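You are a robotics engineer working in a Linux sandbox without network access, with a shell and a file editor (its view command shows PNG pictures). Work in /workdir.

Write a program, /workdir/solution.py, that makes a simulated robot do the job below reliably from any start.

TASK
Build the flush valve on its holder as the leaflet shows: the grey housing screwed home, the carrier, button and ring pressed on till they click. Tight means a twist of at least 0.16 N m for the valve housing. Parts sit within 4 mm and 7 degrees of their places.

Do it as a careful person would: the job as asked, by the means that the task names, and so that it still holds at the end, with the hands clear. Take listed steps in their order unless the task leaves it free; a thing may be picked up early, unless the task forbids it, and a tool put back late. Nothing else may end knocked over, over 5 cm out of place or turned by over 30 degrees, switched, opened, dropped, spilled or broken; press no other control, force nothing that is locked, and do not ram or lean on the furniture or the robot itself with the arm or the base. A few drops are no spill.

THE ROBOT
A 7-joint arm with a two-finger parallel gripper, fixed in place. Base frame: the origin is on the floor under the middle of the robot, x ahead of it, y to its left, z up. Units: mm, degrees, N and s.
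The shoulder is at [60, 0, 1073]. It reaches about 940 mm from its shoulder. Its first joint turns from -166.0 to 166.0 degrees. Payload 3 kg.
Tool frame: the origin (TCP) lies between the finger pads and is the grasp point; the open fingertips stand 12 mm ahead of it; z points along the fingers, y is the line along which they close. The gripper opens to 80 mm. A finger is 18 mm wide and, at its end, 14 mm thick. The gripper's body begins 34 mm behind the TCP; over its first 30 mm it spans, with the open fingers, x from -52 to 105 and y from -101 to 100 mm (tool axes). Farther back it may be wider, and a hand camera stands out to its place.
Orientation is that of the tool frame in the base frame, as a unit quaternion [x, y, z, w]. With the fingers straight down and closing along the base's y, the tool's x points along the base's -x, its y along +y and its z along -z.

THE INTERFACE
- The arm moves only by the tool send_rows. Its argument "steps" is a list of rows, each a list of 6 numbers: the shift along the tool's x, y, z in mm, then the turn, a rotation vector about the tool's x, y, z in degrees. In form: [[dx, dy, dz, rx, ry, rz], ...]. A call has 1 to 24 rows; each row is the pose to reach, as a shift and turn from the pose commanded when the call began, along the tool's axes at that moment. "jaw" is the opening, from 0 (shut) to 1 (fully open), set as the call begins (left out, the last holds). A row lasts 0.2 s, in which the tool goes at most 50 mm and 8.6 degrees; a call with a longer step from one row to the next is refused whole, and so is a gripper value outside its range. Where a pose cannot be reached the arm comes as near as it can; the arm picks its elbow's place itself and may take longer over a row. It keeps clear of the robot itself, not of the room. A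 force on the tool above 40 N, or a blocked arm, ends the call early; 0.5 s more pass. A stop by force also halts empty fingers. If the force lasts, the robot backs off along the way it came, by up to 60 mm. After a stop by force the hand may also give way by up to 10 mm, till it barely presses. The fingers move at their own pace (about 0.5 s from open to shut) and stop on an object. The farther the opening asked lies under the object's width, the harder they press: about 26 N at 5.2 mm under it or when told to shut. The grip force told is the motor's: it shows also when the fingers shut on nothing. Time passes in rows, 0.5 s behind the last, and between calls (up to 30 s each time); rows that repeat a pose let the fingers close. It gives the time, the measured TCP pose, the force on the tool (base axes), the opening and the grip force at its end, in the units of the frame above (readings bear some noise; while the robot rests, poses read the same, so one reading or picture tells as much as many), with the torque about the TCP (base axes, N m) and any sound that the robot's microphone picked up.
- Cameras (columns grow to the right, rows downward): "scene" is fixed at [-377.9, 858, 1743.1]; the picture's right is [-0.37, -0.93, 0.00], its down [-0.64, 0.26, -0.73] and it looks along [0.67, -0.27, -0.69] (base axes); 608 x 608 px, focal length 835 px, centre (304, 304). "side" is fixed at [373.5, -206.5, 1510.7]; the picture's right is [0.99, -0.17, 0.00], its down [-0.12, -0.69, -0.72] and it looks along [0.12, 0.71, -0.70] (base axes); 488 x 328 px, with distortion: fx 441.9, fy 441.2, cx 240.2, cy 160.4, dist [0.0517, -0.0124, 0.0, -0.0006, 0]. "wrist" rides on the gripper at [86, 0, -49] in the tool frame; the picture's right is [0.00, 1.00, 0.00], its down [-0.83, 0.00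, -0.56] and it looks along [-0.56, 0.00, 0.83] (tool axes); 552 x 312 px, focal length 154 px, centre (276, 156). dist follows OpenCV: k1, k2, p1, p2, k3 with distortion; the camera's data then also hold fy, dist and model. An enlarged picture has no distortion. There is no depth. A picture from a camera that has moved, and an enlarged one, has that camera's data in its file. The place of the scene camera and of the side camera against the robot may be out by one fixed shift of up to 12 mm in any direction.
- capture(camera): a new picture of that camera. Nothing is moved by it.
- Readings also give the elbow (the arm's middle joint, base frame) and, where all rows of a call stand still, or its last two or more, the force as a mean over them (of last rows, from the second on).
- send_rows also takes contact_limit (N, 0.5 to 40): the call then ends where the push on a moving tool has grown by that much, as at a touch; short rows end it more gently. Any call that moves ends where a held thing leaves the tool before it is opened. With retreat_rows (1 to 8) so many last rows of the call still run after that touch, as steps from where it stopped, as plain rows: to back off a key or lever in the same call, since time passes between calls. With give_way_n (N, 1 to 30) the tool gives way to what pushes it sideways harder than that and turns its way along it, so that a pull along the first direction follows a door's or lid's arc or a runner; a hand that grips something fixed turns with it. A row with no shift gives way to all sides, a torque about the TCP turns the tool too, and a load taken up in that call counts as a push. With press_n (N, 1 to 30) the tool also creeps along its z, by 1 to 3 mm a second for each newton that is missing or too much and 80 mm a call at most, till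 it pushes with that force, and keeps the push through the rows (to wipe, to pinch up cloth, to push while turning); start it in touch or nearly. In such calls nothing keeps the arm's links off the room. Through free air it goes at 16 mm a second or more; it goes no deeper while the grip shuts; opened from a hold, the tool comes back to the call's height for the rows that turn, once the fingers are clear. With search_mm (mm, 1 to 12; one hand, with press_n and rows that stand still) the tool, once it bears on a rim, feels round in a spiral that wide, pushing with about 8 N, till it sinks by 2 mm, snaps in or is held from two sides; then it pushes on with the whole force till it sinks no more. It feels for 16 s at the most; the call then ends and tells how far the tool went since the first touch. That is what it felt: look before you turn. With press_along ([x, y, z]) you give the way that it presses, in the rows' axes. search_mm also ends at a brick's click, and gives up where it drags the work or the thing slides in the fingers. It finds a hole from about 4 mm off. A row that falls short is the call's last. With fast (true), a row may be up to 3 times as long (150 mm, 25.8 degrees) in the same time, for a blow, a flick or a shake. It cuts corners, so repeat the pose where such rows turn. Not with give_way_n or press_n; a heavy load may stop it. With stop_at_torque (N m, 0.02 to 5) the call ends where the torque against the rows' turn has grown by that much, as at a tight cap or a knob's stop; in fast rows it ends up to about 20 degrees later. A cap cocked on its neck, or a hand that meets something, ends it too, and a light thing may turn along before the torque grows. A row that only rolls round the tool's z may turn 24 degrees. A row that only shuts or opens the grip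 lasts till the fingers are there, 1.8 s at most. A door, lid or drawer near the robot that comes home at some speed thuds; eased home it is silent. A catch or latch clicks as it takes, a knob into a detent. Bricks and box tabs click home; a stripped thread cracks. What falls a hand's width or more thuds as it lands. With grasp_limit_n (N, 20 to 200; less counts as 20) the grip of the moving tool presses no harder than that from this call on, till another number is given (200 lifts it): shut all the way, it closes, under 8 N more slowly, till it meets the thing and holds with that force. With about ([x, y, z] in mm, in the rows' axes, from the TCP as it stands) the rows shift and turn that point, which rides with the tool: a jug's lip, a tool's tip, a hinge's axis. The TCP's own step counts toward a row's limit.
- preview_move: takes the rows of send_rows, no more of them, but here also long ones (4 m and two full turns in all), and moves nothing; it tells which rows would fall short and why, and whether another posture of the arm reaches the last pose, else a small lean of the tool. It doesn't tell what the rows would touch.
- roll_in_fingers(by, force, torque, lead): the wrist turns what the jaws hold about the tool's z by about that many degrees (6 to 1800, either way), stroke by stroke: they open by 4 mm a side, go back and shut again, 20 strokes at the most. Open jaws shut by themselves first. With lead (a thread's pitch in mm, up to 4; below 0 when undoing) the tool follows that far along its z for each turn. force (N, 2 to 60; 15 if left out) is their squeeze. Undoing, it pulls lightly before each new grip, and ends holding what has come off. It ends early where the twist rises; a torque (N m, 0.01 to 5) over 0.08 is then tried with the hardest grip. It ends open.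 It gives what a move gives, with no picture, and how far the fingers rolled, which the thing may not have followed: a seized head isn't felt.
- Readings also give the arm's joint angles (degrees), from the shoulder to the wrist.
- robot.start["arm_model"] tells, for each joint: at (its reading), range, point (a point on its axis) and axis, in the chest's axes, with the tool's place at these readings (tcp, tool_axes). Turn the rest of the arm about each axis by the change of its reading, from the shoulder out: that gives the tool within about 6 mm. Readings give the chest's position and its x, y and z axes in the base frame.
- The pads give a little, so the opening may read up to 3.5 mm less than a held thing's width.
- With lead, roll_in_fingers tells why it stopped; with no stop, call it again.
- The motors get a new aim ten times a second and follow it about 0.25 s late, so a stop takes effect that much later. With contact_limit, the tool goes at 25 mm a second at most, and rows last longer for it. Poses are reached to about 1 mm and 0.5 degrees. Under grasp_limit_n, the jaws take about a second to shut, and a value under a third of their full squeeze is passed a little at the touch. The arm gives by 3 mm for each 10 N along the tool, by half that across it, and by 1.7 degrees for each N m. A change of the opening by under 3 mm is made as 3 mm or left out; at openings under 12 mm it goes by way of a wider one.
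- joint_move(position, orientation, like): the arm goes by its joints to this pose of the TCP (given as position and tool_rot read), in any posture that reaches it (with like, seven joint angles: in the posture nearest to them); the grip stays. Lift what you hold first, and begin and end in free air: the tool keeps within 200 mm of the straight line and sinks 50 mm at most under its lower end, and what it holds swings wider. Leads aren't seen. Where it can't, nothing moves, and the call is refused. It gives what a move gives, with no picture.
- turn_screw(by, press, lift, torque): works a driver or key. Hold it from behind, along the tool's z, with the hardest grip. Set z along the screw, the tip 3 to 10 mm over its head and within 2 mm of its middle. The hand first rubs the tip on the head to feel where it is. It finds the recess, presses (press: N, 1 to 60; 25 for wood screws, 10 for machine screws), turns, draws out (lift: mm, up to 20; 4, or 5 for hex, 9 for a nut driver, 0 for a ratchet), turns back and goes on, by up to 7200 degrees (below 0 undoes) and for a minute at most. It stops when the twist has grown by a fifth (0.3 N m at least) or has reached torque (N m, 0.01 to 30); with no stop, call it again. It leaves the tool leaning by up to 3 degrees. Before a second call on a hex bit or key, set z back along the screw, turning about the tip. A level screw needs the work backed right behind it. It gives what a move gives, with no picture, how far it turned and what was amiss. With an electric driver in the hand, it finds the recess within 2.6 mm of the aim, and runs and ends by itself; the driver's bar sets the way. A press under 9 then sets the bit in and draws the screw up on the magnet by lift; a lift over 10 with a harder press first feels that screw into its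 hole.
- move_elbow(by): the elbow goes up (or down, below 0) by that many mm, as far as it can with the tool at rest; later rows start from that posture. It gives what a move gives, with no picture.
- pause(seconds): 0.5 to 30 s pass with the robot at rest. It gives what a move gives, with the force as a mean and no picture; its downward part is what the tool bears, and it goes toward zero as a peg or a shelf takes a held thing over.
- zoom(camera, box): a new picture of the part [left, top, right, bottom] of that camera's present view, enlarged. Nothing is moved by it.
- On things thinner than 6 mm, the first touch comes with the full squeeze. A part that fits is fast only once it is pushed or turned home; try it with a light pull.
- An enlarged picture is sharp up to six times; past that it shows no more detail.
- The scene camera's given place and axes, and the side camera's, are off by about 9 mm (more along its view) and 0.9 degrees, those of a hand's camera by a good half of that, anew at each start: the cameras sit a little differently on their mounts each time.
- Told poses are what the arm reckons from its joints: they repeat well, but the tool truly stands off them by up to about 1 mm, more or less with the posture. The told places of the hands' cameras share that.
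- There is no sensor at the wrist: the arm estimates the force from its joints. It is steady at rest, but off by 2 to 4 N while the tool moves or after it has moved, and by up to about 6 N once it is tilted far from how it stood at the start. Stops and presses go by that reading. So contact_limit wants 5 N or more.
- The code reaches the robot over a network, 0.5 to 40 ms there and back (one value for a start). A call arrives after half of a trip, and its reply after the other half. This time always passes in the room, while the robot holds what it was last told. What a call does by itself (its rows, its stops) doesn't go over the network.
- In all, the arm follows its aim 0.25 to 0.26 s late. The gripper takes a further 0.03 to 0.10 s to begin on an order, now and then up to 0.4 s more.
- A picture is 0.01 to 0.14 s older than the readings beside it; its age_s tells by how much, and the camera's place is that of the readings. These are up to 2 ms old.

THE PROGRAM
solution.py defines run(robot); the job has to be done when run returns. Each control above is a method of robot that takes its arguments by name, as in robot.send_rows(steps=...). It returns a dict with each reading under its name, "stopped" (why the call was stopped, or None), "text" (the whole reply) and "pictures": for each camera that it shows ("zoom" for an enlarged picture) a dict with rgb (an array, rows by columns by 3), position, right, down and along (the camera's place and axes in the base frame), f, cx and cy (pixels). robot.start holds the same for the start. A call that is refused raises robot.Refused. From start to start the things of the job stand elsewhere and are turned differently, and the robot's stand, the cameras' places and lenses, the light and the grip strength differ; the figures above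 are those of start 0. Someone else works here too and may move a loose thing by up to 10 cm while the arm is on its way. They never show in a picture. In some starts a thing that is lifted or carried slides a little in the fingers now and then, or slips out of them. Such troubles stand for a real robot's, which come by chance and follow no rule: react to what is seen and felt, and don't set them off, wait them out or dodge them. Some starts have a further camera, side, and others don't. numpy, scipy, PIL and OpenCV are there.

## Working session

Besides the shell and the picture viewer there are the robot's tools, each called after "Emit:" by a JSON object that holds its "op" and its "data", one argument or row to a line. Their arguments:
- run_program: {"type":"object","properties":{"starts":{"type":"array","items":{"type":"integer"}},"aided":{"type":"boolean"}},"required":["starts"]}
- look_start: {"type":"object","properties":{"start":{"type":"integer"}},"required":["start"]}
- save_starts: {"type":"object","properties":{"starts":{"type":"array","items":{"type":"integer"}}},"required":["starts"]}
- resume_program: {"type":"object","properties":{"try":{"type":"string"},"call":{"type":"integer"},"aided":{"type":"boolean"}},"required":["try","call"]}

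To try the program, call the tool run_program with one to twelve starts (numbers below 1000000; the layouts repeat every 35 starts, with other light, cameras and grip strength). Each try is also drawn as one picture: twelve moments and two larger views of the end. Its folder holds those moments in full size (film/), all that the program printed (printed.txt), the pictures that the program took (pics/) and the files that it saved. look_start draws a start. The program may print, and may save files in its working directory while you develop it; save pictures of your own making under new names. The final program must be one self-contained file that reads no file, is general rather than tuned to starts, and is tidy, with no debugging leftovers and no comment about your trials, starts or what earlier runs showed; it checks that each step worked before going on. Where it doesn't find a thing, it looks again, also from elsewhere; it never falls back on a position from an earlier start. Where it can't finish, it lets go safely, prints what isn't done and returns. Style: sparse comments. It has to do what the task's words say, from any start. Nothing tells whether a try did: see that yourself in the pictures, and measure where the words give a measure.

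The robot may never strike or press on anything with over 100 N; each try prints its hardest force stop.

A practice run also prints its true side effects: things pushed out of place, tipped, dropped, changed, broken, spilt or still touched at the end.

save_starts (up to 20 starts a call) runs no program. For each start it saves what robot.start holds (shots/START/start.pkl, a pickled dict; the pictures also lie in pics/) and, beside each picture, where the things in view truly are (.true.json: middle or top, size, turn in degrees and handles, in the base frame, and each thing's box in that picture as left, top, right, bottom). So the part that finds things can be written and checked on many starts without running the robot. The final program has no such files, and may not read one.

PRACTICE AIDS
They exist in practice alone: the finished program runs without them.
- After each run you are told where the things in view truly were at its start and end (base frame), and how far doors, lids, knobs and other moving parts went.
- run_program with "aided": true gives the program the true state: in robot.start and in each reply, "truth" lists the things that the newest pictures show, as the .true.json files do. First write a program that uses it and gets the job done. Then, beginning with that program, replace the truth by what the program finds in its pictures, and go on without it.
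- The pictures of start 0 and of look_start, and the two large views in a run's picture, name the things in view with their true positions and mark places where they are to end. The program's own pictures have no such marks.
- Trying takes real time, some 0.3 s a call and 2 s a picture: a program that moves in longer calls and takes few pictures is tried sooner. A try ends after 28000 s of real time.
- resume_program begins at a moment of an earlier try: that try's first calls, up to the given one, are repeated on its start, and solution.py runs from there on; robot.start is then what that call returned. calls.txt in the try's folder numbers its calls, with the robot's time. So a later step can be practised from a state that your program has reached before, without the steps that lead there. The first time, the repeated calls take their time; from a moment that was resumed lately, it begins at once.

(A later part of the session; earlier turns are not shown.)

```bash
cd /workdir && cat src/c_survey.py src/d_arm.py
```

```text
# ---------------------------------------------------------------- finding things

def ramp(x, low, high):
    return np.clip((x - low) / (high - low), 0, 1)


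def busy(view):
    """How far the picture has edges of all directions round each pixel, as the bare table and its rim have not."""
    tensor = edge_tensor(view.log)
    slope = np.sqrt(tensor[..., :1] + tensor[..., 2:]) + 1e-6
    xx, xy, yy = cv2.split(cv2.GaussianBlur(tensor / slope ** 2 * ramp(slope, 0.015, 0.04), (0, 0), 5))
    return ramp((xx + yy) / 2 - np.hypot((xx - yy) / 2, xy), 0.03, 0.2)


def colours(view, table_colour):
    """For each colour, how much each pixel has it; judged against the table's colour."""
    d = view.log - table_colour.astype(np.float32)
    a, b, light = d[..., 0] - d[..., 1], d[..., 2] - d[..., 1], d.mean(2)
    table = 1 - ramp(np.hypot(a, b), 0.06, 0.12)
    small = cv2.resize(np.dstack([light * table, table]), None, fx=0.125, fy=0.125, interpolation=cv2.INTER_AREA)
    around = cv2.resize(cv2.GaussianBlur(small, (0, 0), 6), light.shape[::-1])
    light = light - around[..., 0] / (around[..., 1] + 0.003)
    blue = ramp(b - a, 0.4, 0.6)
    plain = ramp(b - a, 0.04, 0.14) * (1 - ramp(b - a, 0.5, 0.7)) * ramp(a + b, -0.4, -0.2)
    return {'table': table, 'busy': busy(view), 'red': ramp(a, 0.35, 0.55), 'green': ramp(-a - b, 0.35, 0.6), 'blue': blue,
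            'dark': plain * ramp(-light, -0.1, 0.15), 'grey': plain * ramp(b - a, 0.12, 0.26),
            'white': plain * ramp(light, -0.25, 0.05)}


def sign_of(name):
    """What gives the part away, whichever side is up."""
    return 'busy' if name in CHROME else SHAPES[name].colour


def grid(centre, reach, step, height):
    x, y = np.meshgrid(*[np.arange(c - reach, c + reach + 1, step) for c in centre[:2]])
    return np.stack([x, y, np.full_like(x, height)], -1)


def peaks(score, places, apart, count):
    """Indices of the best scores whose places lie apart."""
    chosen = []
    for i in np.argsort(-score)[:3000]:
        if len(chosen) < count and all(np.linalg.norm(places[i] - places[k]) > apart for k in chosen):
            chosen.append(i)
    return chosen


def rectangle(length, width, step):
    x, y = np.meshgrid(np.linspace(-0.5, 0.5, int(length / step) + 2), np.linspace(-0.5, 0.5, int(width / step) + 2))
    return x.ravel() * length, y.ravel() * width


def leaflet_points(edge, yaw, along, up):
    """Points of the leaflet's board, whose lower edge has its middle at edge and which leans back toward yaw."""
    back, slope = heading(yaw), unit(vec(*LEAFLET[1:]))
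    return edge + along[:, None] * np.cross(UP, back) + up[:, None] * (slope[0] * back + slope[1] * UP)


LEAFLET = (420, 190, 265)
BLOCK = (140, 110, 18)


class Survey:
    """Wide pictures of the table, and what they show."""

    def __init__(self, views, table, table_colour):
        self.views, self.table = views, table
        self.colours = [colours(view, table_colour) for view in views]
        self.open = []
        for view in views:
            u, v = np.meshgrid(np.arange(0, view.size[0], 8), np.arange(0, view.size[1], 8))
            covered = view.behind_hand(view.on_plane(np.dstack([u, v]), table)).astype(np.uint8)
            self.open.append(1 - cv2.resize(covered, view.rgb.shape[1::-1]).astype(np.float32))

    def cover(self, points):
        """Takes the pixels of a known thing out of the search."""
        for view, mask in zip(self.views, self.open):
            hull = cv2.convexHull(np.clip(view.project(points), -9999, 9999).astype(np.int32))
            cv2.polylines(cv2.fillConvexPoly(mask, hull, 0), [hull], True, 0, 8)

    def sample(self, k, colour, points):
        """The colour's amount at the points in view k, and how far each is seen there."""
        view = self.views[k]
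        uv = view.project(points)
        seen = lookup(self.open[k], uv) * ((uv > 0) & (uv < view.size - 1)).all(-1)
        return lookup(self.colours[k][colour], uv) * seen, seen

    def amount(self, colour, points, views=None):
        pairs = [self.sample(k, colour, points) for k in views or range(len(self.views))]
        return sum(a.sum(-1) for a, _ in pairs) / (sum(s.sum(-1) for _, s in pairs) + 0.2 * points.shape[-2])

    def table_outline(self, centre):
        points = grid(centre, 900, 10, self.table)
        mask = (self.amount('table', points[..., None, :]) > 0.4).astype(np.uint8)
        mask = cv2.morphologyEx(mask, cv2.MORPH_OPEN, np.ones((5, 5), np.uint8))
        labels = cv2.connectedComponents(mask)[1]
        largest = np.bincount(labels[mask > 0]).argmax()
        return cv2.convexHull(points[labels == largest][:, :2].astype(np.float32))[:, 0]

    def leaflet(self, centre, facing):
        """The middle of the leaflet's lower edge and the way it leans, with a score."""
        width, height = LEAFLET[0], np.hypot(*LEAFLET[1:])
        along, up = np.linspace(-0.46, 0.46, 8) * width, np.linspace(0.04, 0.7, 4) * height

        def score(edges, yaw, rim):
            sides = np.repeat([-1, 1], len(up))
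            inner = np.r_[along, sides * (width / 2 - rim)], np.r_[np.full(len(along), rim), up, up]
            outer = np.r_[along, sides * (width / 2 + rim)], np.r_[np.full(len(along), -rim), up, up]
            inner, outer = (edges[:, None] + leaflet_points(0, yaw, *p) for p in (inner, outer))
            return self.amount('white', inner) - self.amount('white', outer) + self.amount('table', outer[:, :8]) / 2

        edge, yaw, best = centre, facing, 0.0
        for reach, step, swing, rim in ((500, 25, np.arange(-70, 71, 7), 20), (30, 5, np.arange(-9, 10, 1.5), 6)):
            edges = grid(edge, reach, step, self.table).reshape(-1, 3)
            scores = np.array([score(edges, yaw + s, rim) for s in swing])
            i, k = np.unravel_index(scores.argmax(), scores.shape)
            edge, yaw, best = edges[k], yaw + swing[i], scores.max()
        return edge, yaw, best

    def block_yaw(self, base):
        """The way the holder's long side runs."""
        t = np.linspace(-0.45, 0.45, 12)[:, None]

        def merit(yaw):
            a, b = heading(yaw) * BLOCK[0], heading(yaw + 90) * BLOCK[1]
            points = base.foot + np.vstack([s * u / 2 + t * w for u, w in ((a, b), (b, a)) for s in (-1, 1)])
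            ways = np.repeat(unit(np.array([b, a])), 2 * len(t), 0)
            total = 0
            for view in self.views:
                uv = view.project(points)
                total += view.edge_merit(uv, unit(view.project(points + ways) - uv)[:, ::-1] * (1, -1)).mean()
            return total

        return max(np.arange(0, 180, 1.5), key=merit)

    def contrast(self, k, model, spots):
        """For the model moved to each spot: how far it has its colour in view k, and its surroundings do not."""
        shape = model.shape
        ray = unit(spots + model.middle - self.views[k].eye)
        side = unit(np.cross(model.axis, ray) + 1e-6)
        fore = np.cross(ray, side)
        half = shape.height / 2 * np.abs(fore @ model.axis)[:, None]
        end = half + shape.radius * np.abs(ray @ model.axis)[:, None] + 7
        beside = [s * (shape.radius + 7) * side + t * half * fore for s in (-1, 1) for t in (-0.7, 0, 0.7)]
        beside = (spots + model.middle)[:, None] + np.stack(beside + [end * fore, -end * fore], 1)
        inside = self.sample(k, shape.colour, spots[:, None] + model.placed(shape.paint))[0].mean(1)
        return inside * (1 - self.amount(shape.colour, beside, [k])) ** 2

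    def find(self, name, places, axes=(UP,)):
        """The part's likeliest poses with their scores, best first; its middle is over one of the places."""
        shape, found = SHAPES[name], []
        for k in range(len(self.views)):
            poses, scores = [np.zeros((0, 6))], [np.zeros(0)]
            for axis in axes:
                lift = shape.height / 2 if abs(axis[2]) > 0.5 else shape.radius
                model = Body(name, UP * lift - axis * shape.height / 2, axis)
                probes = model.placed(shape.paint[::max(len(shape.paint) // 7, 1)])
                spots = places[self.amount(shape.colour, places[:, None] + probes, [k]) > 0.14]
                if len(spots):
                    scores.append(self.contrast(k, model, spots))
                    poses.append(np.hstack([spots + model.foot, spots + model.top]))
            poses, scores = np.vstack(poses), np.concatenate(scores)
            for i in peaks(scores, poses, 25, 10):
                if scores[i] > 0.12:
                    found.append(self.judge(Body(name, poses[i, :3], poses[i, 3:] - poses[i, :3]), k))
        return sorted(found, key=lambda pair: -pair[0])

    def clues(self, name, places, lost_at):
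        """Points where the part's middle may be if it lies any way, likeliest first."""
        shape, lying = SHAPES[name], [heading(h) for h in range(0, 360, 15)]
        found = self.find(name, places) + (self.find(name, places, lying) if name in LYING else [])
        found = [body.middle for score, body in sorted(found, key=lambda pair: -pair[0]) if score > 0.3]
        centre, lift = (places.min(0) + places.max(0)) / 2, min(shape.radius, shape.height) * 0.7
        points = grid(centre, np.ptp(places, axis=0).max() / 2, 4, self.table + lift)
        amount = np.max([self.sample(k, sign_of(name), points)[0] for k in range(len(self.views))], 0)
        amount *= cKDTree(places[:, :2]).query(points[..., :2], distance_upper_bound=5)[0] < 5
        amount = cv2.GaussianBlur(amount, (0, 0), shape.extent / 7)
        tops = (amount == cv2.dilate(amount, np.ones((5, 5)))) & (amount > 0.1)
        merit = amount[tops] / (1 + np.linalg.norm((points[tops] - lost_at)[:, :2], axis=1) / 400)
        return found[:2] + [points[tops][i] for i in peaks(merit, points[tops], 30, 8)]

    def judge(self, body, k):
        """Settles the body on the edges of view k, and scores it by edges and colour in all views that show it."""
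        body = slide([self.views[k]], search(self.views[k], body, 7, step=1.4)[0])[0]
        scores = []
        for i, view in enumerate(self.views):
            here, merit = search(view, body, 3)
            amount, seen = self.sample(i, body.shape.colour, here.placed(body.shape.paint))
            if seen.mean() > 0.7 or i == k:
                scores.append(max(merit, 0) * np.sqrt(amount.mean()))
        return (max(scores) + np.mean(scores)) / 2, body


def right_way_round(view, housing):
    """The housing, with its foot at the end that has the windows."""
    toward = view.eye - housing.middle
    toward = unit(toward - (toward @ housing.axis) * housing.axis)
    phi = np.linspace(-0.9, 0.9, 60)[:, None]
    wall = housing.shape.radius * (np.cos(phi) * toward + np.sin(phi) * np.cross(housing.axis, toward))
    lower, upper = (np.mean([np.abs(np.diff(lookup(view.log, view.project(housing.at(h) + wall)), axis=0)).sum()
                             for h in heights]) for heights in (range(22, 42, 3), range(60, 80, 3)))
    return housing if lower > upper else housing.flipped


def slide(views, body, others=(), rise=0.01):
    """Refines a body that rests on the table: its place, and its heading if it lies."""
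    lying = abs(body.axis[2]) < 0.97

    def place(x):
        return [body.turned(turn(UP * x[3]) @ body.axis, body.shape.height / 2).shifted(x[:3])]

    x, share = adjust([(view, 0, others) for view in views], place, [10, 10, rise, 10 if lying else 0.01],
                      reaches=(4, 2.5, 1.3, 0.7) if lying else (2, 1.2, 0.7))
    return place(x)[0], share


def directions(spacing):
    """Directions all round, about spacing degrees apart."""
    return [leaning(yaw, tilt) for tilt in np.linspace(0, 180, 2 * round(90 / spacing) + 1)
            for yaw in np.linspace(0, 360, int(360 / spacing * np.sin(np.radians(tilt))) + 1, endpoint=False)]


def meeting(views, points):
    """The place nearest to the lines of sight, each from a view to its point."""
    rays = [unit(point - view.eye) for view, point in zip(views, points)]
    planes = [np.eye(3) - np.outer(ray, ray) + 1e-4 * np.eye(3) for ray in rays]
    return np.linalg.solve(sum(planes), sum(plane @ point for plane, point in zip(planes, points)))


def any_pose(views, name, point, reach, others, table_colour):
    """The pose of a part that lies any way with its middle near the point, from several close views; and a score."""
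    shape, guesses = SHAPES[name], []
    grain, half = shape.extent / 20, shape.height / 2
    small = [view.coarse(max(grain * view.f / np.linalg.norm(point - view.eye), 1)) for view in views]
    for axis in directions(13):
        if axis[2] > -0.1 or name not in EITHER_WAY_UP:
            body = Body(name, point - half * axis, axis)
            found = [search(view, body, reach, others, step=1.3 * grain) for view in small]
            middle = meeting(views, [seen.middle for seen, _ in found])
            stray = np.mean([np.linalg.norm(np.cross(middle - seen.middle, unit(middle - view.eye)))
                             for view, (seen, _) in zip(views, found)])
            guesses.append((np.mean([merit for _, merit in found]) - 0.02 * stray / grain, body.shifted(middle - point)))
    marks, poses = [colours(view, table_colour)[shape.colour] for view in views], []
    for _, body in sorted(guesses, key=lambda pair: -pair[0])[:8]:
        body = fit(small, body, others, (9, 9, 9), 12, pivot=half, reaches=(3 * grain, 2 * grain, grain))[0]
        body, share = fit(views, body, others, (3, 3, 3), 4, pivot=half)
        if abs(body.axis[2]) > 0.97:
            plumb, plumb_share = fit(views, body.turned(np.sign(body.axis[2]) * UP, half), others, (3, 3, 3))
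            if plumb_share > share - 0.06:
                body, share = plumb, plumb_share
        if name == 'housing':
            body = right_way_round(views[0], body)
        paint = body.placed(shape.paint)
        shown = [lookup(mark, view.project(paint))[view.shows(paint, [body] * (name in CHROME) + others)]
                 for mark, view in zip(marks, views)]
        poses.append((share * np.sqrt(np.mean(np.r_[0.7, np.concatenate(shown)])), body))
    return max(poses, key=lambda pair: pair[0])


def inset(outline, points):
    """How far the points lie inside a convex outline."""
    sides = np.roll(outline, -1, 0) - outline
    inward = unit(sides[:, ::-1] * (-1, 1))
    inward *= np.sign(((outline.mean(0) - outline) * inward).sum(1))[:, None]
    return (points[:, :2] @ inward.T - (outline * inward).sum(1)).min(1)

# ---------------------------------------------------------------- the arm

class Chain:
    """The arm's kinematics, for many postures at once."""

    def __init__(self, start):
        model = start['arm_model']
        chest, axes = vec(*start['chest position']), np.array(start['chest axes'], float).T
        self.at, (self.low, self.high) = vec(*model['at']), np.array(model['range'], float).T
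        self.points = chest + np.array(model['point']) @ axes.T
        self.axes = unit(np.array(model['axis']) @ axes.T)
        self.tcp = chest + axes @ vec(*model['tcp'])
        self.tool = Rotation.from_quat(start['tool_rot']).as_matrix()
        self.cross = [np.cross(np.eye(3), a) for a in self.axes]
        self.shoulder = self.points[0]

    def forward(self, q):
        """Tool place and axes, and each joint's point and axis."""
        d = np.radians(q - self.at)[..., None, None]
        rot, shift = np.tile(np.eye(3), (len(q), 1, 1)), np.zeros((len(q), 3))
        points, axes = [], []
        for i, k in enumerate(self.cross):
            points.append(rot @ self.points[i] + shift)
            axes.append(rot @ self.axes[i])
            rot = rot @ (np.eye(3) + np.sin(d[:, i]) * k + (1 - np.cos(d[:, i])) * (k @ k))
            shift = points[-1] - rot @ self.points[i]
        return rot @ self.tcp + shift, rot @ self.tool, np.stack(points, 1), np.stack(axes, 1)

    def margin(self, q):
        return np.minimum(q - self.low, self.high - q).min(-1)

    def solve(self, tcp, tool, q, rounds=40, ease=30.0):
        """Postures near q that reach the poses, kept off the joints' ends; and which of them do reach."""
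        q = np.array(np.broadcast_to(q, (len(tcp), 7)), float)
        for k in range(rounds + 1):
            p, rot, points, axes = self.forward(q)
            miss = np.hstack([(tcp - p) / 300, Rotation.from_matrix(tool @ rot.transpose(0, 2, 1)).as_rotvec()])
            size = np.linalg.norm(miss, axis=1, keepdims=True)
            if k == rounds:
                return q, size[:, 0] < 0.004
            jac = np.concatenate([np.cross(axes, p[:, None] - points) / 300, axes], 2)
            inverse = jac @ np.linalg.inv(jac.transpose(0, 2, 1) @ jac + (0.05 * size[..., None] ** 2 + 1e-4) * np.eye(6))
            away = np.radians(np.maximum(self.low + ease - q, 0) - np.maximum(q - self.high + ease, 0))
            away *= 0.5 * (k < rounds - 3)
            step = away + (inverse @ (miss - (away[:, None] @ jac)[:, 0])[..., None])[..., 0]
            step *= np.minimum(1, 0.4 / np.maximum(np.abs(step).max(1, keepdims=True), 1e-9))
            q = np.clip(q + np.degrees(step), self.low + 1, self.high - 1)

    def balls(self, q):
        """Centres and radii of balls that cover the elbow, forearm and wrist."""
        tcp, tool, points, axes = self.forward(q)
        balls = [(points[:, 3] + out * axes[:, 3], 62) for out in (-55, 55)]
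        balls += [(points[:, 4] - back * axes[:, 4] + out * axes[:, 5], radius) for back, out, radius in FOREARM]
        balls += [(tcp - back * tool[..., 2], radius) for back, radius in WRIST]
        return np.stack([centre for centre, _ in balls], 1), vec(*[radius for _, radius in balls])

    def seeds(self, tcp):
        toward = bearing(tcp - self.shoulder)
        return np.array([[toward - 0.8 * q3, 30, q3, 95, q5, 60, q7]
                         for q3 in (0, -35, 35) for q5 in (0, -85, 85) for q7 in (-160, -45, 70)], float)


FOREARM = [(384, 0, 62), (320, 0, 58), (260, 0, 58), (200, 35, 52), (140, 70, 42), (80, 85, 40), (0, 80, 54), (0, 0, 56)]
WRIST = [(135, 48), (165, 50), (200, 58), (245, 52)]
TALLEST = 165.0


def hand_boxes(opening, load=None):
    """Middles and half sizes of boxes in the tool frame: four for the fingers, then palm, camera, wrist and load."""
    gap, boxes = opening / 2, []
    for s in (-1, 1):
        boxes += [((-9.5, s * gap, -10), (9.5, s * (gap + 15), 8)), ((-11, s * (gap + 3), -36), (11, s * (gap + 27), -8))]
    boxes += [((-27, -103, -110), (27, 103, -34)), ((-54, -20, -105), (110, 20, -34)), ((-34, -92, -155), (34, 0, -100))]
    if load is not None:
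        boxes.append((load.skin.min(0), load.skin.max(0)))
    boxes = np.array(boxes, float)
    return boxes.mean(1), np.abs(boxes[:, 1] - boxes[:, 0]) / 2


def box_gap(points, boxes):
    out = np.maximum(np.abs(points[:, None] - boxes[0]) - boxes[1], 0)
    return np.sqrt((out * out).sum(-1).min())


class Room:
    """What stands on the table, and how clear of it the arm is. Below the height unexplored anything may stand."""

    def __init__(self, chain):
        self.chain = chain
        self.table = chain.shoulder[2] - 333
        self.fixed, self.loose, self.built = [], {}, {}
        self.unexplored = TALLEST

    def bodies(self, *without):
        return [body for body in (*self.loose.values(), *self.built.values()) if body.name not in without]

    def cloud(self, *without):
        return np.vstack([np.zeros((1, 3)), *self.fixed, *[body.skin for body in self.bodies(*without)]])

    def hand_gaps(self, tcp, tool, boxes, cloud):
        middles, halves = boxes
        gaps = tcp[:, 2:] + tool[:, 2] @ middles.T - np.abs(tool[:, 2]) @ halves.T - self.table - self.unexplored
        gaps[:, :4] += 20 * (self.unexplored == 0)
        gaps = gaps.min(1)
        tree = cKDTree(cloud)
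        for i, near in enumerate(tree.query_ball_point(tcp - 50 * tool[..., 2], 200)):
            if near:
                gaps[i] = min(gaps[i], box_gap((cloud[near] - tcp[i]) @ tool[i], boxes))
        return gaps

    def arm_gaps(self, q, cloud):
        centres, radii = self.chain.balls(q)
        gaps = np.minimum(cKDTree(cloud).query(centres)[0], centres[..., 2] - self.table - self.unexplored)
        return (gaps - radii).min(1) - 6

    def gaps(self, q, boxes, cloud):
        return np.minimum(self.hand_gaps(*self.chain.forward(q)[:2], boxes, cloud), self.arm_gaps(q, cloud))

    def choose(self, options, boxes, cloud, now):
        """Of options (cost, poses to pass in turn, ...) the best that is reachable and clear.

        Gives it with the posture for its first pose, or None."""
        chain = self.chain
        tcp, tool = (np.array([[pose[k] for pose in option[1]] for option in options]) for k in (0, 1))
        gap = self.hand_gaps(tcp.reshape(-1, 3), tool.reshape(-1, 3, 3), boxes, cloud).reshape(len(options), -1).min(1)
        hope = np.minimum(gap, 20) - [option[0] for option in options]
        order = [i for i in np.argsort(-hope) if gap[i] > 5]
        best, best_merit = None, -np.inf
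        while order and hope[order[0]] - 3 > best_merit:
            batch, order = order[:16], order[16:]
            q = np.vstack([chain.seeds(tcp[i, -1]) for i in batch])
            index = np.repeat(batch, len(q) // len(batch))
            strain = np.zeros(len(q))
            for k in reversed(range(tcp.shape[1])):
                q, reached = chain.solve(tcp[index, k], tool[index, k], q)
                clear = self.arm_gaps(q, cloud)
                short = np.column_stack([25 - chain.margin(q), 20 - clear, (25 - q[:, 5]) / 2, (50 - q[:, 3]) / 2])
                strain = np.maximum(strain, np.maximum(short, 0).sum(1) + 0.12 * np.abs(q[:, 2]))
                strain[~reached | (clear < 4) | (chain.margin(q) < 3) | (q[:, 3] < 30)] = np.inf
            merit = hope[index] - strain - 0.02 * np.abs(q - now).max(1)
            if merit.max() > best_merit:
                best, best_merit = (options[index[merit.argmax()]], q[merit.argmax()]), merit.max()
        return best
```

```bash
cd /workdir && cat src/e_hand.py src/f_look.py
```

```text
class Mishap(Exception):
    """Something went wrong that looking and trying again may mend."""


def line(p0, r0, p1, r1, step):
    w = Rotation.from_matrix(r0.T @ r1).as_rotvec(degrees=True)
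    n = int(max(1, np.ceil(np.linalg.norm(p1 - p0) / step), np.ceil(np.linalg.norm(w) / 7)))
    return [(p0 + (p1 - p0) * k / n, r0 @ turn(w * k / n)) for k in range(1, n + 1)]


class Arm:
    """Moves, readings and pictures. load is the held part, in the tool frame."""

    def __init__(self, robot):
        self.robot, self.chain = robot, Chain(robot.start)
        self.room = Room(self.chain)
        self.mount = np.zeros(6)
        self.load, self.grip, self.clicks = None, 0.0, 0
        self.read(robot.start)

    def read(self, reply):
        self.tcp, self.axes = vec(*reply['position']), Rotation.from_quat(reply['tool_rot']).as_matrix()
        self.q, self.width, self.squeeze = vec(*reply['joint angles']), reply['width'], reply['finger_force']
        self.force = vec(*reply.get('mean force', reply['force']))
        self.clicks += str(reply.get('heard', '')).count('snap')
        self.stopped = reply['stopped']
        if self.load is not None and (self.width < self.grip - 5 or 'left the tool' in (self.stopped or '')):
            name, self.load = self.load.name, None
            raise Mishap(f'the {LABELS[name]} slipped out of the fingers')
        return self.stopped

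    @property
    def held(self):
        return self.load.moved(self.tcp, self.axes)

    def send(self, rows, **options):
        return self.read(self.robot.send_rows(steps=[[float(x) for x in row] for row in rows], **options))

    def follow(self, poses, **options):
        """Goes through the poses, a row each; gives why it stopped, or None."""
        for i in range(0, len(poses), 24):
            rows = [[*self.axes.T @ (p - self.tcp), *Rotation.from_matrix(self.axes.T @ r).as_rotvec(degrees=True)]
                    for p, r in poses[i:i + 24]]
            if self.send(rows, **options):
                return self.stopped
        return None

    def move(self, tcp, axes=None, step=25.0, **options):
        """A straight move that is to meet nothing."""
        if self.follow(line(self.tcp, self.axes, tcp, self.axes if axes is None else axes, step), **options):
            raise Mishap(f'a move was cut short: {self.stopped}')

    def settle(self, tcp, axes):
        """Moves to the pose and takes out what error is left."""
        for _ in range(4):
            self.move(tcp, axes)
            if np.linalg.norm(self.tcp - tcp) < 0.35:
                break

    def nudge(self, shift):
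        return self.send([[*self.axes.T @ shift, 0, 0, 0]] * 3)

    def rest(self):
        self.read(self.robot.pause(seconds=0.5))

    def jaws(self, opening, **options):
        self.load = None
        self.send([[0] * 6] * 2, jaw=float(np.clip(opening / 80, 0, 1)), **options)

    def shut(self, body, **options):
        self.jaws(0, **options)
        self.rest()
        self.load, self.grip = body.seen_from(self.tcp, self.axes), self.width

    def span(self, a, b):
        """Postures from a to b, a row apart."""
        fine = np.linspace(a, b, 60)
        tcp, tool = self.chain.forward(fine)[:2]
        turns = np.degrees(Rotation.from_matrix(tool[1:] @ tool[:-1].transpose(0, 2, 1)).magnitude())
        steps = np.linalg.norm(np.diff(tcp, axis=0), axis=1) / (40 if self.load is None else 22)
        rows = np.r_[0, np.cumsum(np.maximum(np.maximum(steps, turns / 7), np.abs(b - a).max() / 59 / 8) + 1e-9)]
        return a + (b - a) * np.interp(np.linspace(0, rows[-1], int(rows[-1]) + 2), rows, np.linspace(0, 1, 60))[:, None]

    def travel(self, goal):
        """Up, across and down to the posture, no higher than it takes to clear everything."""
        boxes, cloud = hand_boxes(self.width, self.load), self.room.cloud()
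        ends = np.array([self.q, goal])
        tcp, tool = self.chain.forward(ends)[:2]
        least = np.minimum(self.room.gaps(ends, boxes, cloud) - 3, 6)
        routes = []
        tallest = max([self.room.table, *[body.skin[:, 2].max() for body in self.room.loose.values()]])
        for height in np.arange(max(tcp[:, 2].min(), tallest + 25), self.room.table + 520, 25):
            for inward in (0.0, 0.5):
                rise = np.maximum(height - tcp[:, 2:], 0)
                aside = inward * rise * unit((self.chain.shoulder - tcp) * (1, 1, 0))
                high = self.chain.solve(tcp + rise * UP + aside, tool, ends, rounds=20)[0]
                legs = [self.span(self.q, high[0]), self.span(*high), self.span(high[1], goal)]
                up, over, down = (self.room.gaps(leg, boxes, cloud).min() for leg in legs)
                routes.append((min(up - least[0], over - 28, down - least[1]), legs))
                if routes[-1][0] > 0:
                    break
            if routes[-1][0] > 0:
                break
        spare, legs = max(routes, key=lambda route: route[0])
        if spare < -3:
            raise Mishap('there is no clear way for the arm')
        self.trace(legs[0])
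        for i in range(0, len(legs[1]) - 1, 12):
            self.trace(legs[1][i:i + 13], exact=True)
        self.trace(legs[2])

    def trace(self, path, exact=False):
        """Takes the tool along a path of postures; with exact, the elbow too is brought to the last one."""
        if np.abs(path[-1] - path[0]).max() < 0.3:
            return
        tcp, tool = self.chain.forward(path)[:2]
        poses = line(self.tcp, self.axes, tcp[1], tool[1], 45) + list(zip(tcp[2:], tool[2:]))
        if not self.follow(poses) and exact and np.abs(self.q - path[-1]).max() > 12:
            self.read(self.robot.joint_move(position=tcp[-1].tolist(), like=path[-1].tolist(),
                                            orientation=Rotation.from_matrix(tool[-1]).as_quat().tolist()))
        if self.stopped:
            raise Mishap(f'a move was cut short: {self.stopped}')

    def go(self, options, opening=None, without=()):
        """Travels to the first pose of the best option, and gives that option."""
        opening = self.width if opening is None else opening
        choice = self.room.choose(options, hand_boxes(opening), self.room.cloud(*without), self.q)
        if choice is None:
            raise Mishap('no pose there is within reach and clear')
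        if self.load is None and abs(opening - self.width) > 3:
            self.rise_clear(opening)
            self.jaws(opening)
        self.travel(choice[1])
        return choice[0]

    def rise_clear(self, opening):
        """Rises till the fingers have room to go to that opening."""
        lifts = np.arange(0, 200, 10)[:, None] * UP
        tools = np.tile(self.axes, (len(lifts), 1, 1))
        gaps = np.min([self.room.hand_gaps(self.tcp + lifts, tools, hand_boxes(width), self.room.cloud())
                       for width in np.linspace(self.width, opening, 3)], 0)
        if gaps[0] < 5:
            self.move(self.tcp + lifts[np.argmax(gaps > 5)])

    def view(self, picture):
        told = np.column_stack([picture['right'], picture['down'], picture['along']]) @ EYE_AXES.T
        axes = Rotation.from_matrix([told, self.axes]).mean().as_matrix()
        return View(picture, (self.tcp + picture['position'] - axes @ EYE) / 2, axes, self.width, self.mount)

    def capture(self):
        self.rest()
        return self.robot.capture(camera='wrist')['pictures']['wrist']

    def zoom(self, box):
        return self.robot.zoom(camera='wrist', box=[int(round(x)) for x in box])['pictures']['zoom']

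    def close_up(self, body, margin, low=0.0, high=None):
        """The wrist camera's view, enlarged on the body, or on its axis between two heights."""
        whole = self.view(self.robot.start['pictures']['wrist'])
        whole.tcp, whole.axes = self.tcp, self.axes
        hull = hoops([(body.shape.radius + margin, h) for h in (low, high or body.shape.height)], 12)
        uv = np.clip(whole.project(body.placed(hull)), 0, whole.size)
        half = whole.size * np.clip((np.ptp(uv, axis=0) / whole.size).max() + 0.02, 1 / 6, 0.999) / 2
        middle = np.clip((uv.min(0) + uv.max(0)) / 2, half, whole.size - half)
        return self.view(self.zoom([*(middle - half), *(middle + half)]))

    def panorama(self):
        """The whole view at three times the size, put together from enlarged pictures ahead of the fingers."""
        whole = self.capture()
        rows, cols = whole['rgb'].shape[:2]
        rgb = cv2.resize(whole['rgb'], None, fx=3, fy=3, interpolation=cv2.INTER_CUBIC)
        for top in (0, rows):
            for left in (0, cols, 2 * cols):
                tile = self.zoom(vec(left, top, left + cols, top + rows) / 3)['rgb']
                patch = rgb[top:top + rows, left:left + cols]
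                patch[:] = np.clip(cv2.resize(tile, (cols, rows)) * (patch.mean((0, 1)) / tile.mean((0, 1))), 0, 255)
        return self.view({**whole, 'rgb': rgb, **{key: 3 * whole[key] for key in ('f', 'cx', 'cy')}})


# ---------------------------------------------------------------- knowing the table

def up_to(yaw, reach=180, step=15):
    """Headings round yaw, each with a small cost for straying from it."""
    return [(abs(d) / 10, yaw + d) for d in np.arange(-reach, reach + 1, step)]


class Lookout:
    """Finds the holder, the leaflet and the parts, and learns how the camera sits on the hand."""

    def __init__(self, arm):
        self.arm, self.room = arm, arm.room
        self.sights = []
        self.colour = self.outline = self.board = None

    def toward(self, point):
        return bearing(point - self.arm.chain.shoulder)

    def out_at(self, toward, radius):
        return flat(self.arm.chain.shoulder) + radius * heading(toward) + self.room.table * UP

    def overview(self, toward, radius=470, turned=0):
        tcp = self.out_at(toward, radius) + 370 * UP
        self.arm.go([(cost, [(tcp, hand(yaw))]) for cost, yaw in up_to(toward + 180 + turned, 30)], 80)
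        return self.arm.panorama()

    def places(self, step, margin):
        points = grid(self.arm.chain.shoulder, 1000, step, self.room.table).reshape(-1, 3)
        points = points[np.linalg.norm(points - self.arm.chain.shoulder, axis=1) < 1020]
        points = points[inset(self.outline, points) > margin]
        if self.board is not None:
            points = points[cKDTree(self.board[:, :2]).query(points[:, :2], distance_upper_bound=12)[0] > 12]
        return points

    def explore(self):
        scene = self.arm.robot.start['pictures']['scene']
        eye, along = vec(*scene['position']), vec(*scene['along'])
        aim = self.toward(eye + along * (self.room.table - eye[2]) / along[2])
        for aside in (0, 25, -25, 60, -60):
            views = [self.overview(aim + aside)]
            base = self.find_holder(views[0], aim + aside)
            if base is not None and self.calibrate(base, HIGH_VIEWS):
                break
        else:
            raise Mishap('the holder was not found')
        toward = self.toward(self.room.built['base'].foot)
        views += [self.overview(toward + aside) for aside in (-24, 24)]
        self.map_furniture(Survey(views, self.room.table, self.colour), toward)
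        self.find_parts(views)
        self.search_table(self.room.built['base'].foot)
        self.calibrate(self.room.built['base'], CLOSE_VIEWS)

    def missing(self):
        return [name for name in ORDER if name not in self.room.loose and name not in self.room.built]

    def search_table(self, point):
        """Looks from one place after another, round the point, till no part is missing."""
        room, tried = self.room, []
        radius = np.clip(np.linalg.norm(flat(point - self.arm.chain.shoulder)) - 70, 400, 640)
        try:
            for aside, radius, turned in [(0, radius, 0), *VANTAGES]:
                if not self.missing():
                    break
                room.unexplored = TALLEST
                survey = self.survey([self.overview(self.toward(point) + aside, radius, turned)])
                for name in sorted(self.missing(), key=PLAINEST_FIRST.index):
                    room.unexplored = max(2 * SHAPES[other].extent for other in self.missing())
                    clues = (clue for clue in survey.clues(name, self.free_places(name), point)
                             if all(other != name or np.linalg.norm(clue - old) > 14 for other, old in tried))
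                    for clue in islice(clues, 4):
                        tried.append((name, clue))
                        if self.locate(name, clue):
                            survey.cover(room.loose[name].skin)
                            break
        finally:
            room.unexplored = 0.0

    def locate(self, name, point):
        """Looks closely at a point from three sides; puts the part into the room if it lies there."""
        arm, room, extent = self.arm, self.room, SHAPES[name].extent
        views, yaws, reach = [], [], 13 + extent / 3
        for _ in range(3):
            options = []
            for yaw, lift, (tilt, ahead) in product(range(0, 360, 20), range(0, 241, 40), ((0, 10), (0, -50), (25, 0))):
                apart = min([angle(heading(yaw), heading(other)) for other in yaws] + [90])
                tcp = point + lift * UP - hand(yaw, tilt) @ vec(ahead, 0, 60 + extent)
                if apart > 35:
                    hidden = any(body.hides(point[None], tcp + hand(yaw, tilt) @ EYE)[0] for body in room.built.values())
                    cost = (90 - apart) / 3 + lift / 8 + (tilt - ahead) / 10 + 30 * hidden
                    options.append((cost, [(tcp, hand(yaw, tilt))], yaw))
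            choice = room.choose(options, hand_boxes(arm.width), room.cloud(), arm.q)
            if choice is not None:
                arm.travel(choice[1])
                arm.rest()
                yaws.append(choice[0][2])
                views.append(arm.close_up(Body(name, point), extent + reach - SHAPES[name].radius, -extent, extent))
        if len(views) < 2:
            return False
        score, body = any_pose(views, name, point, reach, room.bodies(), self.colour)
        inside = any(other.contains(body.skin).mean() > 0.1 for other in room.bodies())
        if score < 0.58 or inside or body.skin[:, 2].min() < room.table - 3:
            return False
        room.loose[name] = body
        return True

    def forget_moved(self, survey, names):
        """Takes out of the room those parts whose places the views show bare."""
        for body in [body for body in self.room.loose.values() if body.name in names]:
            paint, others = body.placed(body.shape.paint), self.room.bodies(body.name)
            signs = [survey.amount(sign_of(body.name), paint, [k]) > 0.2 or search(view, body, 4, others)[1] > 0.45
                     for k, view in enumerate(survey.views)
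                     if view.shows(paint, others).mean() > 0.9 and np.linalg.norm(body.middle - view.eye) < 600]
            if signs and not any(signs):
                del self.room.loose[body.name]

    def check_around(self):
        """Makes sure that the tall parts in view stand where they stood."""
        tall = [name for name in ('pipe', 'housing', 'blue') if name in self.room.loose]
        if tall:
            self.forget_moved(Survey([self.arm.view(self.arm.capture())], self.room.table, self.colour), tall)
        for name in tall:
            if name not in self.room.loose:
                raise Mishap(f'the {LABELS[name]} is not where it was')

    def find_holder(self, view, toward):
        centre = self.out_at(toward, 620)
        self.colour = np.median(lookup(view.log, view.project(grid(centre, 150, 8, centre[2]).reshape(-1, 3))), 0)
        survey = Survey([view], self.room.table, self.colour)
        self.map_furniture(survey, toward)
        found = survey.find('base', self.places(5, 50) + BLOCK[2] * UP)
        return found[0][1] if found and found[0][0] > 0.5 else None

    def map_furniture(self, survey, toward):
        """The table's outline, the leaflet and, once the base is known, the block under it."""
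        centre = self.out_at(toward, 620)
        self.outline = survey.table_outline(centre)
        edge, yaw, score = survey.leaflet(self.out_at(toward, 750), toward)
        self.room.fixed, self.board = [], None
        if score > 0.6:
            height = np.hypot(*LEAFLET[1:])
            along, up = rectangle(LEAFLET[0] + 10, height + 6, 12)
            self.board = leaflet_points(edge, yaw, along, up + height / 2)
            self.room.fixed.append(self.board)
            survey.cover(self.board)
        if 'base' in self.room.built:
            base = self.room.built['base']
            yaw = survey.block_yaw(base)
            for length, width, depth in ((*BLOCK[:2], 0), (*BLOCK[:2], 10), (BLOCK[0] + 44, 24, 12)):
                x, y = rectangle(length, width, 10)
                self.room.fixed.append(base.foot + np.outer(x, heading(yaw)) + np.outer(y, heading(yaw + 90)) - depth * UP)

    def calibrate(self, base, poses):
        """Looks at the base from several sides; solves for its place and the camera's mount together."""
        first = not self.sights
        for turned, tilt, at in poses:
            options = [(cost + abs(tilt - t) / 2, [(base.at(24) + lift * UP - hand(yaw, t) @ vec(*at), hand(yaw, t))])
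                       for cost, yaw in up_to(self.toward(base.foot) + 180 + turned, 60)
                       for t in {tilt, tilt / 2} for lift in (0, 30, 60)]
            self.arm.go([(cost + option[0][0][2] / 8, option) for cost, option in options], 80)
            self.arm.rest()
            view = self.arm.close_up(base, 28 if first else 6)
            seen, merit = search(view, base, 30 if first else 5, self.room.loose.values(), step=1.2)
            if merit > 0.4:
                self.sights.append((view, slide([view], seen, self.room.loose.values())[0]))
        if len(self.sights) < 3:
            self.sights = []
            return False
        views = [view for view, _ in self.sights]
        if first:
            base = self.agree(base)
        x, share = adjust([(view, 0, self.room.loose.values()) for view in views], lambda x: [base.shifted(x)],
                          [20, 20, 20 if len(views) > 4 else 2], [8, 8, 8, 1, 1, 1])
        self.room.built['base'] = base.shifted(x)
        self.room.table = self.room.built['base'].foot[2] - BLOCK[2]
        for name, body in self.room.loose.items():
            self.room.loose[name] = body.shifted(x[2] * UP)
        return share > 0.6

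    def agree(self, base):
        """A first mount and base that put the base where each view alone found it."""
        marks = hoops([(36, 8), (2, 70)], 40)
        spread = vec(30, 30, 2, 8, 8, 8, 1, 1, 1)

        def misses(x):
            return np.concatenate([x / spread] + [
                (view.project(base.shifted(x[:3]).placed(marks), x[3:]) - view.project(seen.placed(marks))).ravel()
                * 200 / view.f for view, seen in self.sights])

        x = least_squares(misses, np.zeros(9), loss='soft_l1').x
        self.arm.mount[:] = x[3:]
        return base.shifted(x[:3])

    def survey(self, views):
        """A survey of the views, with the known things that are still there left out of it."""
        survey = Survey(views, self.room.table, self.colour)
        self.forget_moved(survey, ORDER)
        for points in [body.skin for body in self.room.bodies()] + [self.board] * (self.board is not None):
            survey.cover(points)
        return survey

    def free_places(self, name):
        places = self.places(2.5 if name in CHROME else 5, 5)
        for other in self.room.bodies():
            places = places[np.linalg.norm((places - other.middle)[:, :2], axis=1) > other.shape.radius + 8]
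        return places

    def find_parts(self, views):
        """Puts into the room the parts that the views show as they were laid out: upright, the housing lying."""
        survey = self.survey(views)
        for name in PLAINEST_FIRST:
            axes = [heading(h) for h in range(0, 360, 15)] if name == 'housing' else [UP]
            score, body = (survey.find(name, self.free_places(name), axes) + [(0, None)])[0]
            if score > (0.33 if name == 'button' else 0.48):
                if name == 'housing':
                    body = right_way_round(min(views, key=lambda v: np.linalg.norm(v.eye - body.middle)), body)
                self.room.loose[name] = body
                survey.cover(body.skin)


# Views of the base: the camera's heading against facing the robot, the hand's tilt, the base's place in the tool frame.
HIGH_VIEWS = [(0, 0, (0, 0, 160)), (-85, 0, (60, 0, 160)), (85, 0, (-10, 0, 160)), (160, 0, (50, 30, 160))]
CLOSE_VIEWS = [(160, 35, (20, 0, 90)), (85, 0, (20, 0, 75)), (60, 40, (0, 0, 90)), (0, 0, (0, 0, 75)), (-75, 40, (0, 0, 90))]
# Further overviews: degrees aside, distance from the shoulder, the camera's heading against facing the robot.
VANTAGES = [(-28, 560, 25), (28, 560, -25), (-55, 500, 25), (55, 500, -25), (0, 380, 0), (-20, 700, 60), (20, 700, -60)]
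PLAINEST_FIRST = ['blue', 'green', 'seal', 'housing', 'pipe', 'carrier', 'ring', 'button']
ORDER = ['seal', 'pipe', 'blue', 'housing', 'green', 'carrier', 'button', 'ring']
```

```bash
cd /workdir && cat dbg.py dbg_job.py dbg_drop.py ed.py showv.py dev.py
```

```text
import pickle, time, traceback, sys
np.set_printoptions(precision=2,suppress=True,linewidth=200)
SAVE=[]; LOG=open('log.txt','w'); T0=time.time(); STATE={}
def log(*a): print(f"[{STATE.get('t',0):.0f}s {time.time()-T0:.0f}r #{STATE.get('n',0)}]",*a,file=LOG,flush=True)
def keep(tag,v,**kw):
    SAVE.append(dict(tag=tag,rgb=v.rgb,f=v.f,cx=v.centre[0]+.5,cy=v.centre[1]+.5,tcp=v.tcp,axes=v.axes,width=v.width,mount=v.mount.copy(),**kw)); return v
def dump(): pickle.dump(SAVE,open('views.pkl','wb'))
class Spy:
    def __init__(s,r): s.r=r; s.start=r.start; s.Refused=r.Refused
    def __getattr__(s,k):
        f=getattr(s.r,k)
        def g(**kw):
            try: r=f(**kw)
            except Exception as e: log('REFUSED',k,str(e)[:200]); raise
            STATE['n']=STATE.get('n',0)+1; STATE['t']=r.get('t',STATE.get('t',0))
            if 'truth' in r: STATE['truth']=r['truth']
            if 'position' in r and k not in('zoom','capture'):
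                STATE['r']=r
                ex={a:b for a,b in r.items() if a.startswith('out of reach') or a=='heard'}
                if r.get('stopped') or ex: log('   !',k,r['position'],r['joint angles'],(r.get('stopped') or '')[:130],str(ex)[:200])
            return r
        return g
_cu=Arm.close_up
def close_up(self,body,margin,low=0.0,high=None): return keep(body.name+':'+sys._getframe(1).f_code.co_name,_cu(self,body,margin,low,high),foot=body.foot,axis=body.axis,q=self.q,n=STATE.get('n'))
Arm.close_up=close_up
_pa=Arm.panorama
def panorama(self): return keep('pano',_pa(self))
Arm.panorama=panorama


NAMES={'valve seal':'seal','overflow pipe':'pipe','large float':'blue','small float':'green','valve housing':'housing','button carrier':'carrier','half flush button':'button','full flush ring':'ring'}
import builtins
def print(*a,**k):
    if 'file' in k: return builtins.print(*a,**k)
    log('PRINT',*a); builtins.print(*a)
def wrap(cls,name,show):
    f=getattr(cls,name)
    def g(self,*a,**k):
        r=f(self,*a,**k); log(name,*show(self,r,*a,**k)); return r
    setattr(cls,name,g)
_fit=fit
def fit(*a,**k):
    r=_fit(*a,**k); STATE['share']=round(r[1],2); return r
_slide=slide
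def slide(*a,**k):
    r=_slide(*a,**k); STATE['share']=round(r[1],2); return r
wrap(Lookout,'explore',lambda s,r:('mount',s.arm.mount,'base',s.room.built['base'].foot,{n:b.middle[:2].round().tolist() for n,b in s.room.loose.items()}))
wrap(Lookout,'search_table',lambda s,r,*a:(s.missing(),{n:(b.middle.round().tolist(),b.axis.round(1).tolist()) for n,b in s.room.loose.items() if abs(b.axis[2])<.999 or b.axis[2]<0}))
wrap(Lookout,'locate',lambda s,r,n,p:(n,p,r,STATE.get('pose')))
_ap=any_pose
def any_pose(*a):
    r=_ap(*a); STATE['pose']=(len(a[0]),round(float(r[0]),2),r[1].middle,r[1].axis); return r
_shut=Arm.shut
def shut(self,*a,**k):
    f=self.force; _shut(self,*a,**k)
    if np.abs(np.r_[f,self.force]).max()>8: log('shut force',f,self.force)
Arm.shut=shut
wrap(Job,'sight',lambda s,r,b,reach:(b.name,r.middle,'moved',r.middle-b.middle,STATE['share']))
wrap(Job,'grasp',lambda s,r,n:(n,'direct',r,'w',s.arm.width,'ff',s.arm.squeeze,'tilt %.0f'%angle(s.arm.axes[:,2],-UP),s.arm.q))
wrap(Job,'check_load',lambda s,r:(s.arm.load.name,s.arm.load.foot,s.arm.load.axis*57.3,STATE['share'],'w',s.arm.width))
wrap(Job,'aim',lambda s,r,n:(n,r-s.level(0),STATE['share']))
wrap(Job,'inspect',lambda s,r,n,*a:(n,r,STATE['share'],s.room.built[n].foot-s.level(0) if r is not None else ''))
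wrap(Job,'press',lambda s,r,*a:(a,round(r,2),s.arm.clicks))
wrap(Job,'housing_height',lambda s,r:(round(r,2),STATE['share']))
wrap(Job,'set_down',lambda s,r:(s.arm.tcp,))
_lower=Job.lower; _nudge=Arm.nudge; TRACE=[]
def nudge(self,shift):
    r=_nudge(self,shift); TRACE.append('%.1f:%.0f'%(self.held.foot[2] if self.load else self.tcp[2]-12,self.force[2])); return r
Arm.nudge=nudge
def lower(self,*a,**k):
    TRACE.clear(); p=self.arm.tcp
    try: return _lower(self,*a,**k)
    finally: log('lower',' '.join(TRACE),'drift',(self.arm.tcp-p)[:2],'F',self.arm.force)
Job.lower=lower
_run=run
def run(robot):
    try: _run(Spy(robot))
    except Exception: log(traceback.format_exc()); builtins.print(traceback.format_exc()[-600:])
    dump()

import zlib
_follow=Arm.follow; DROP={}
def follow(self,poses,**o):
    if 'rng' not in DROP:
        rng=DROP['rng']=np.random.default_rng(zlib.crc32(self.robot.start['pictures']['wrist']['rgb'].tobytes()))
        DROP['todo']={str(n):rng.uniform(60,520) for n in rng.choice(ORDER,NDROP,replace=False)}; log('drops planned',DROP['todo'])
    if self.load is not None and self.load.name in DROP['todo'] and not o:
        n=self.load.name; p=self.tcp
        for i,(q,_) in enumerate(poses):
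            DROP['todo'][n]-=np.linalg.norm(q-p); p=q
            if DROP['todo'][n]<0:
                del DROP['todo'][n]
                if i: _follow(self,poses[:i])
                log('INDUCED DROP',n,self.tcp); builtins.print('induced drop',n)
                rows=[[*self.axes.T@(q-self.tcp),*Rotation.from_matrix(self.axes.T@r).as_rotvec(degrees=True)] for q,r in poses[i:i+2]]
                self.robot.send_rows(steps=[[float(x) for x in r] for r in rows],jaw=min(1.0,(self.width+12)/80))
                self.send([[0]*6]*4,jaw=0.0)
                raise Mishap('induced drop did not show')
    return _follow(self,poses,**o)
Arm.follow=follow
def edit(p,*pairs):
    s=open(p).read()
    for a,b in pairs:
        if isinstance(a,tuple):
            i=s.index(a[0]); j=s.index(a[1],i); s=s[:i]+b+s[j:]
        else:
            assert a in s,a
            s=s.replace(a,b)
    open(p,'w').write(s)
import pickle,sys
from mont import mont
o=pickle.load(open(sys.argv[1]+'/views.pkl','rb'))
if len(sys.argv)>2: o=[v for v in o if any(k in v['tag'] for k in sys.argv[2:])]
print([v['tag'] for v in o])
mont([v['rgb'] for v in o],'v/a.png',4 if len(o)>6 else 3,480 if len(o)>6 else 552)
import pickle, glob, json, sys
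for _f in sorted(glob.glob('/workdir/src/[a-g]_*.py')): exec(compile(open(_f).read(),_f,'exec'))
from mont import mont
np.set_printoptions(precision=2,suppress=True,linewidth=160)
def draw(view, bodies, others=(), k=2):
    im=cv2.resize(view.rgb,None,fx=k,fy=k,interpolation=cv2.INTER_CUBIC)
    for b in bodies:
        _,uv,_,_=view.outline(b,[o for o in list(others)+list(bodies) if o is not b])
        for u in uv: cv2.circle(im,(int((u[0]+.5)*k),int((u[1]+.5)*k)),1,(255,0,255),-1)
    return im
def hough(views,body,rs,zs):
    out=np.zeros((len(zs),len(rs))); _,w=body.circle(1,0,120); d=np.cross(w,body.axis)
    for v in views:
        gx=cv2.Sobel(v.log,-1,1,0)/8; gy=cv2.Sobel(v.log,-1,0,1)/8
        for i,z in enumerate(zs):
            uv=v.project(body.at(z)+rs[:,None,None]*d[None]); t=unit(np.roll(uv,-1,1)-np.roll(uv,1,1)+1e-9)
            out[i]+=np.sqrt(np.linalg.norm(lookup(gx,uv)*t[...,1:2]-lookup(gy,uv)*t[...,0:1],axis=-1)).mean(1)
    return out/len(views)
def hpeaks(h,rs,zs,n=10):
    from scipy.ndimage import maximum_filter
    m=(h==maximum_filter(h,size=(9,7))); idx=sorted(np.argwhere(m),key=lambda k:-h[tuple(k)])[:n]
    return [(round(float(rs[j]),1),round(float(zs[i]),1),round(float(h[i,j]),2)) for i,j in idx]
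def load(run,mount=None):
    mount=np.zeros(6) if mount is None else mount
    out=[]
    for o in pickle.load(open(run+'/views.pkl','rb')):
        v=View(o,o['tcp'],o['axes'],o['width'],mount); v.tag=o['tag']; v.extra=o; out.append(v)
    return out
NAMES={'valve seal':'seal','overflow pipe':'pipe','large float':'blue','small float':'green','valve housing':'housing','button carrier':'carrier','half flush button':'button','full flush ring':'ring'}
def true_parts(n):
    out={}
    for k,t in pickle.load(open('/workdir/truth20.pkl','rb'))[n%35].items():
        if k in NAMES:
            nm=NAMES[k]; c=vec(*t['centre'])
            out[nm]=Body(nm,c-50*heading(t['yaw']-90),heading(t['yaw']-90)) if nm=='housing' else Body(nm,[c[0],c[1],740])
    return out
def survey_run(n): return f'/workdir/runs/01{5 if n<10 else 6}_start{n}'
def surveys(n,mount=None):
    mount=np.zeros(6) if mount is None else mount
    o=pickle.load(open(survey_run(n)+'/views.pkl','rb')); out=[]
    for w,m in (o[:2],o[2:]):
        big=cv2.resize(w['rgb'],None,fx=3,fy=3,interpolation=cv2.INTER_CUBIC)
        for j in range(2):
            for i in range(3):
                s=np.s_[312*j:312*j+312,552*i:552*i+552]; t=m['rgb'][s].astype(np.float32)
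                big[s]=np.clip(t*big[s].mean((0,1))/t.mean((0,1)),0,255)
        out.append(View(dict(rgb=big,f=3*w['f'],cx=3*w['cx'],cy=3*w['cy']),w['tcp'],w['axes'],w['width'],mount))
    return out
```

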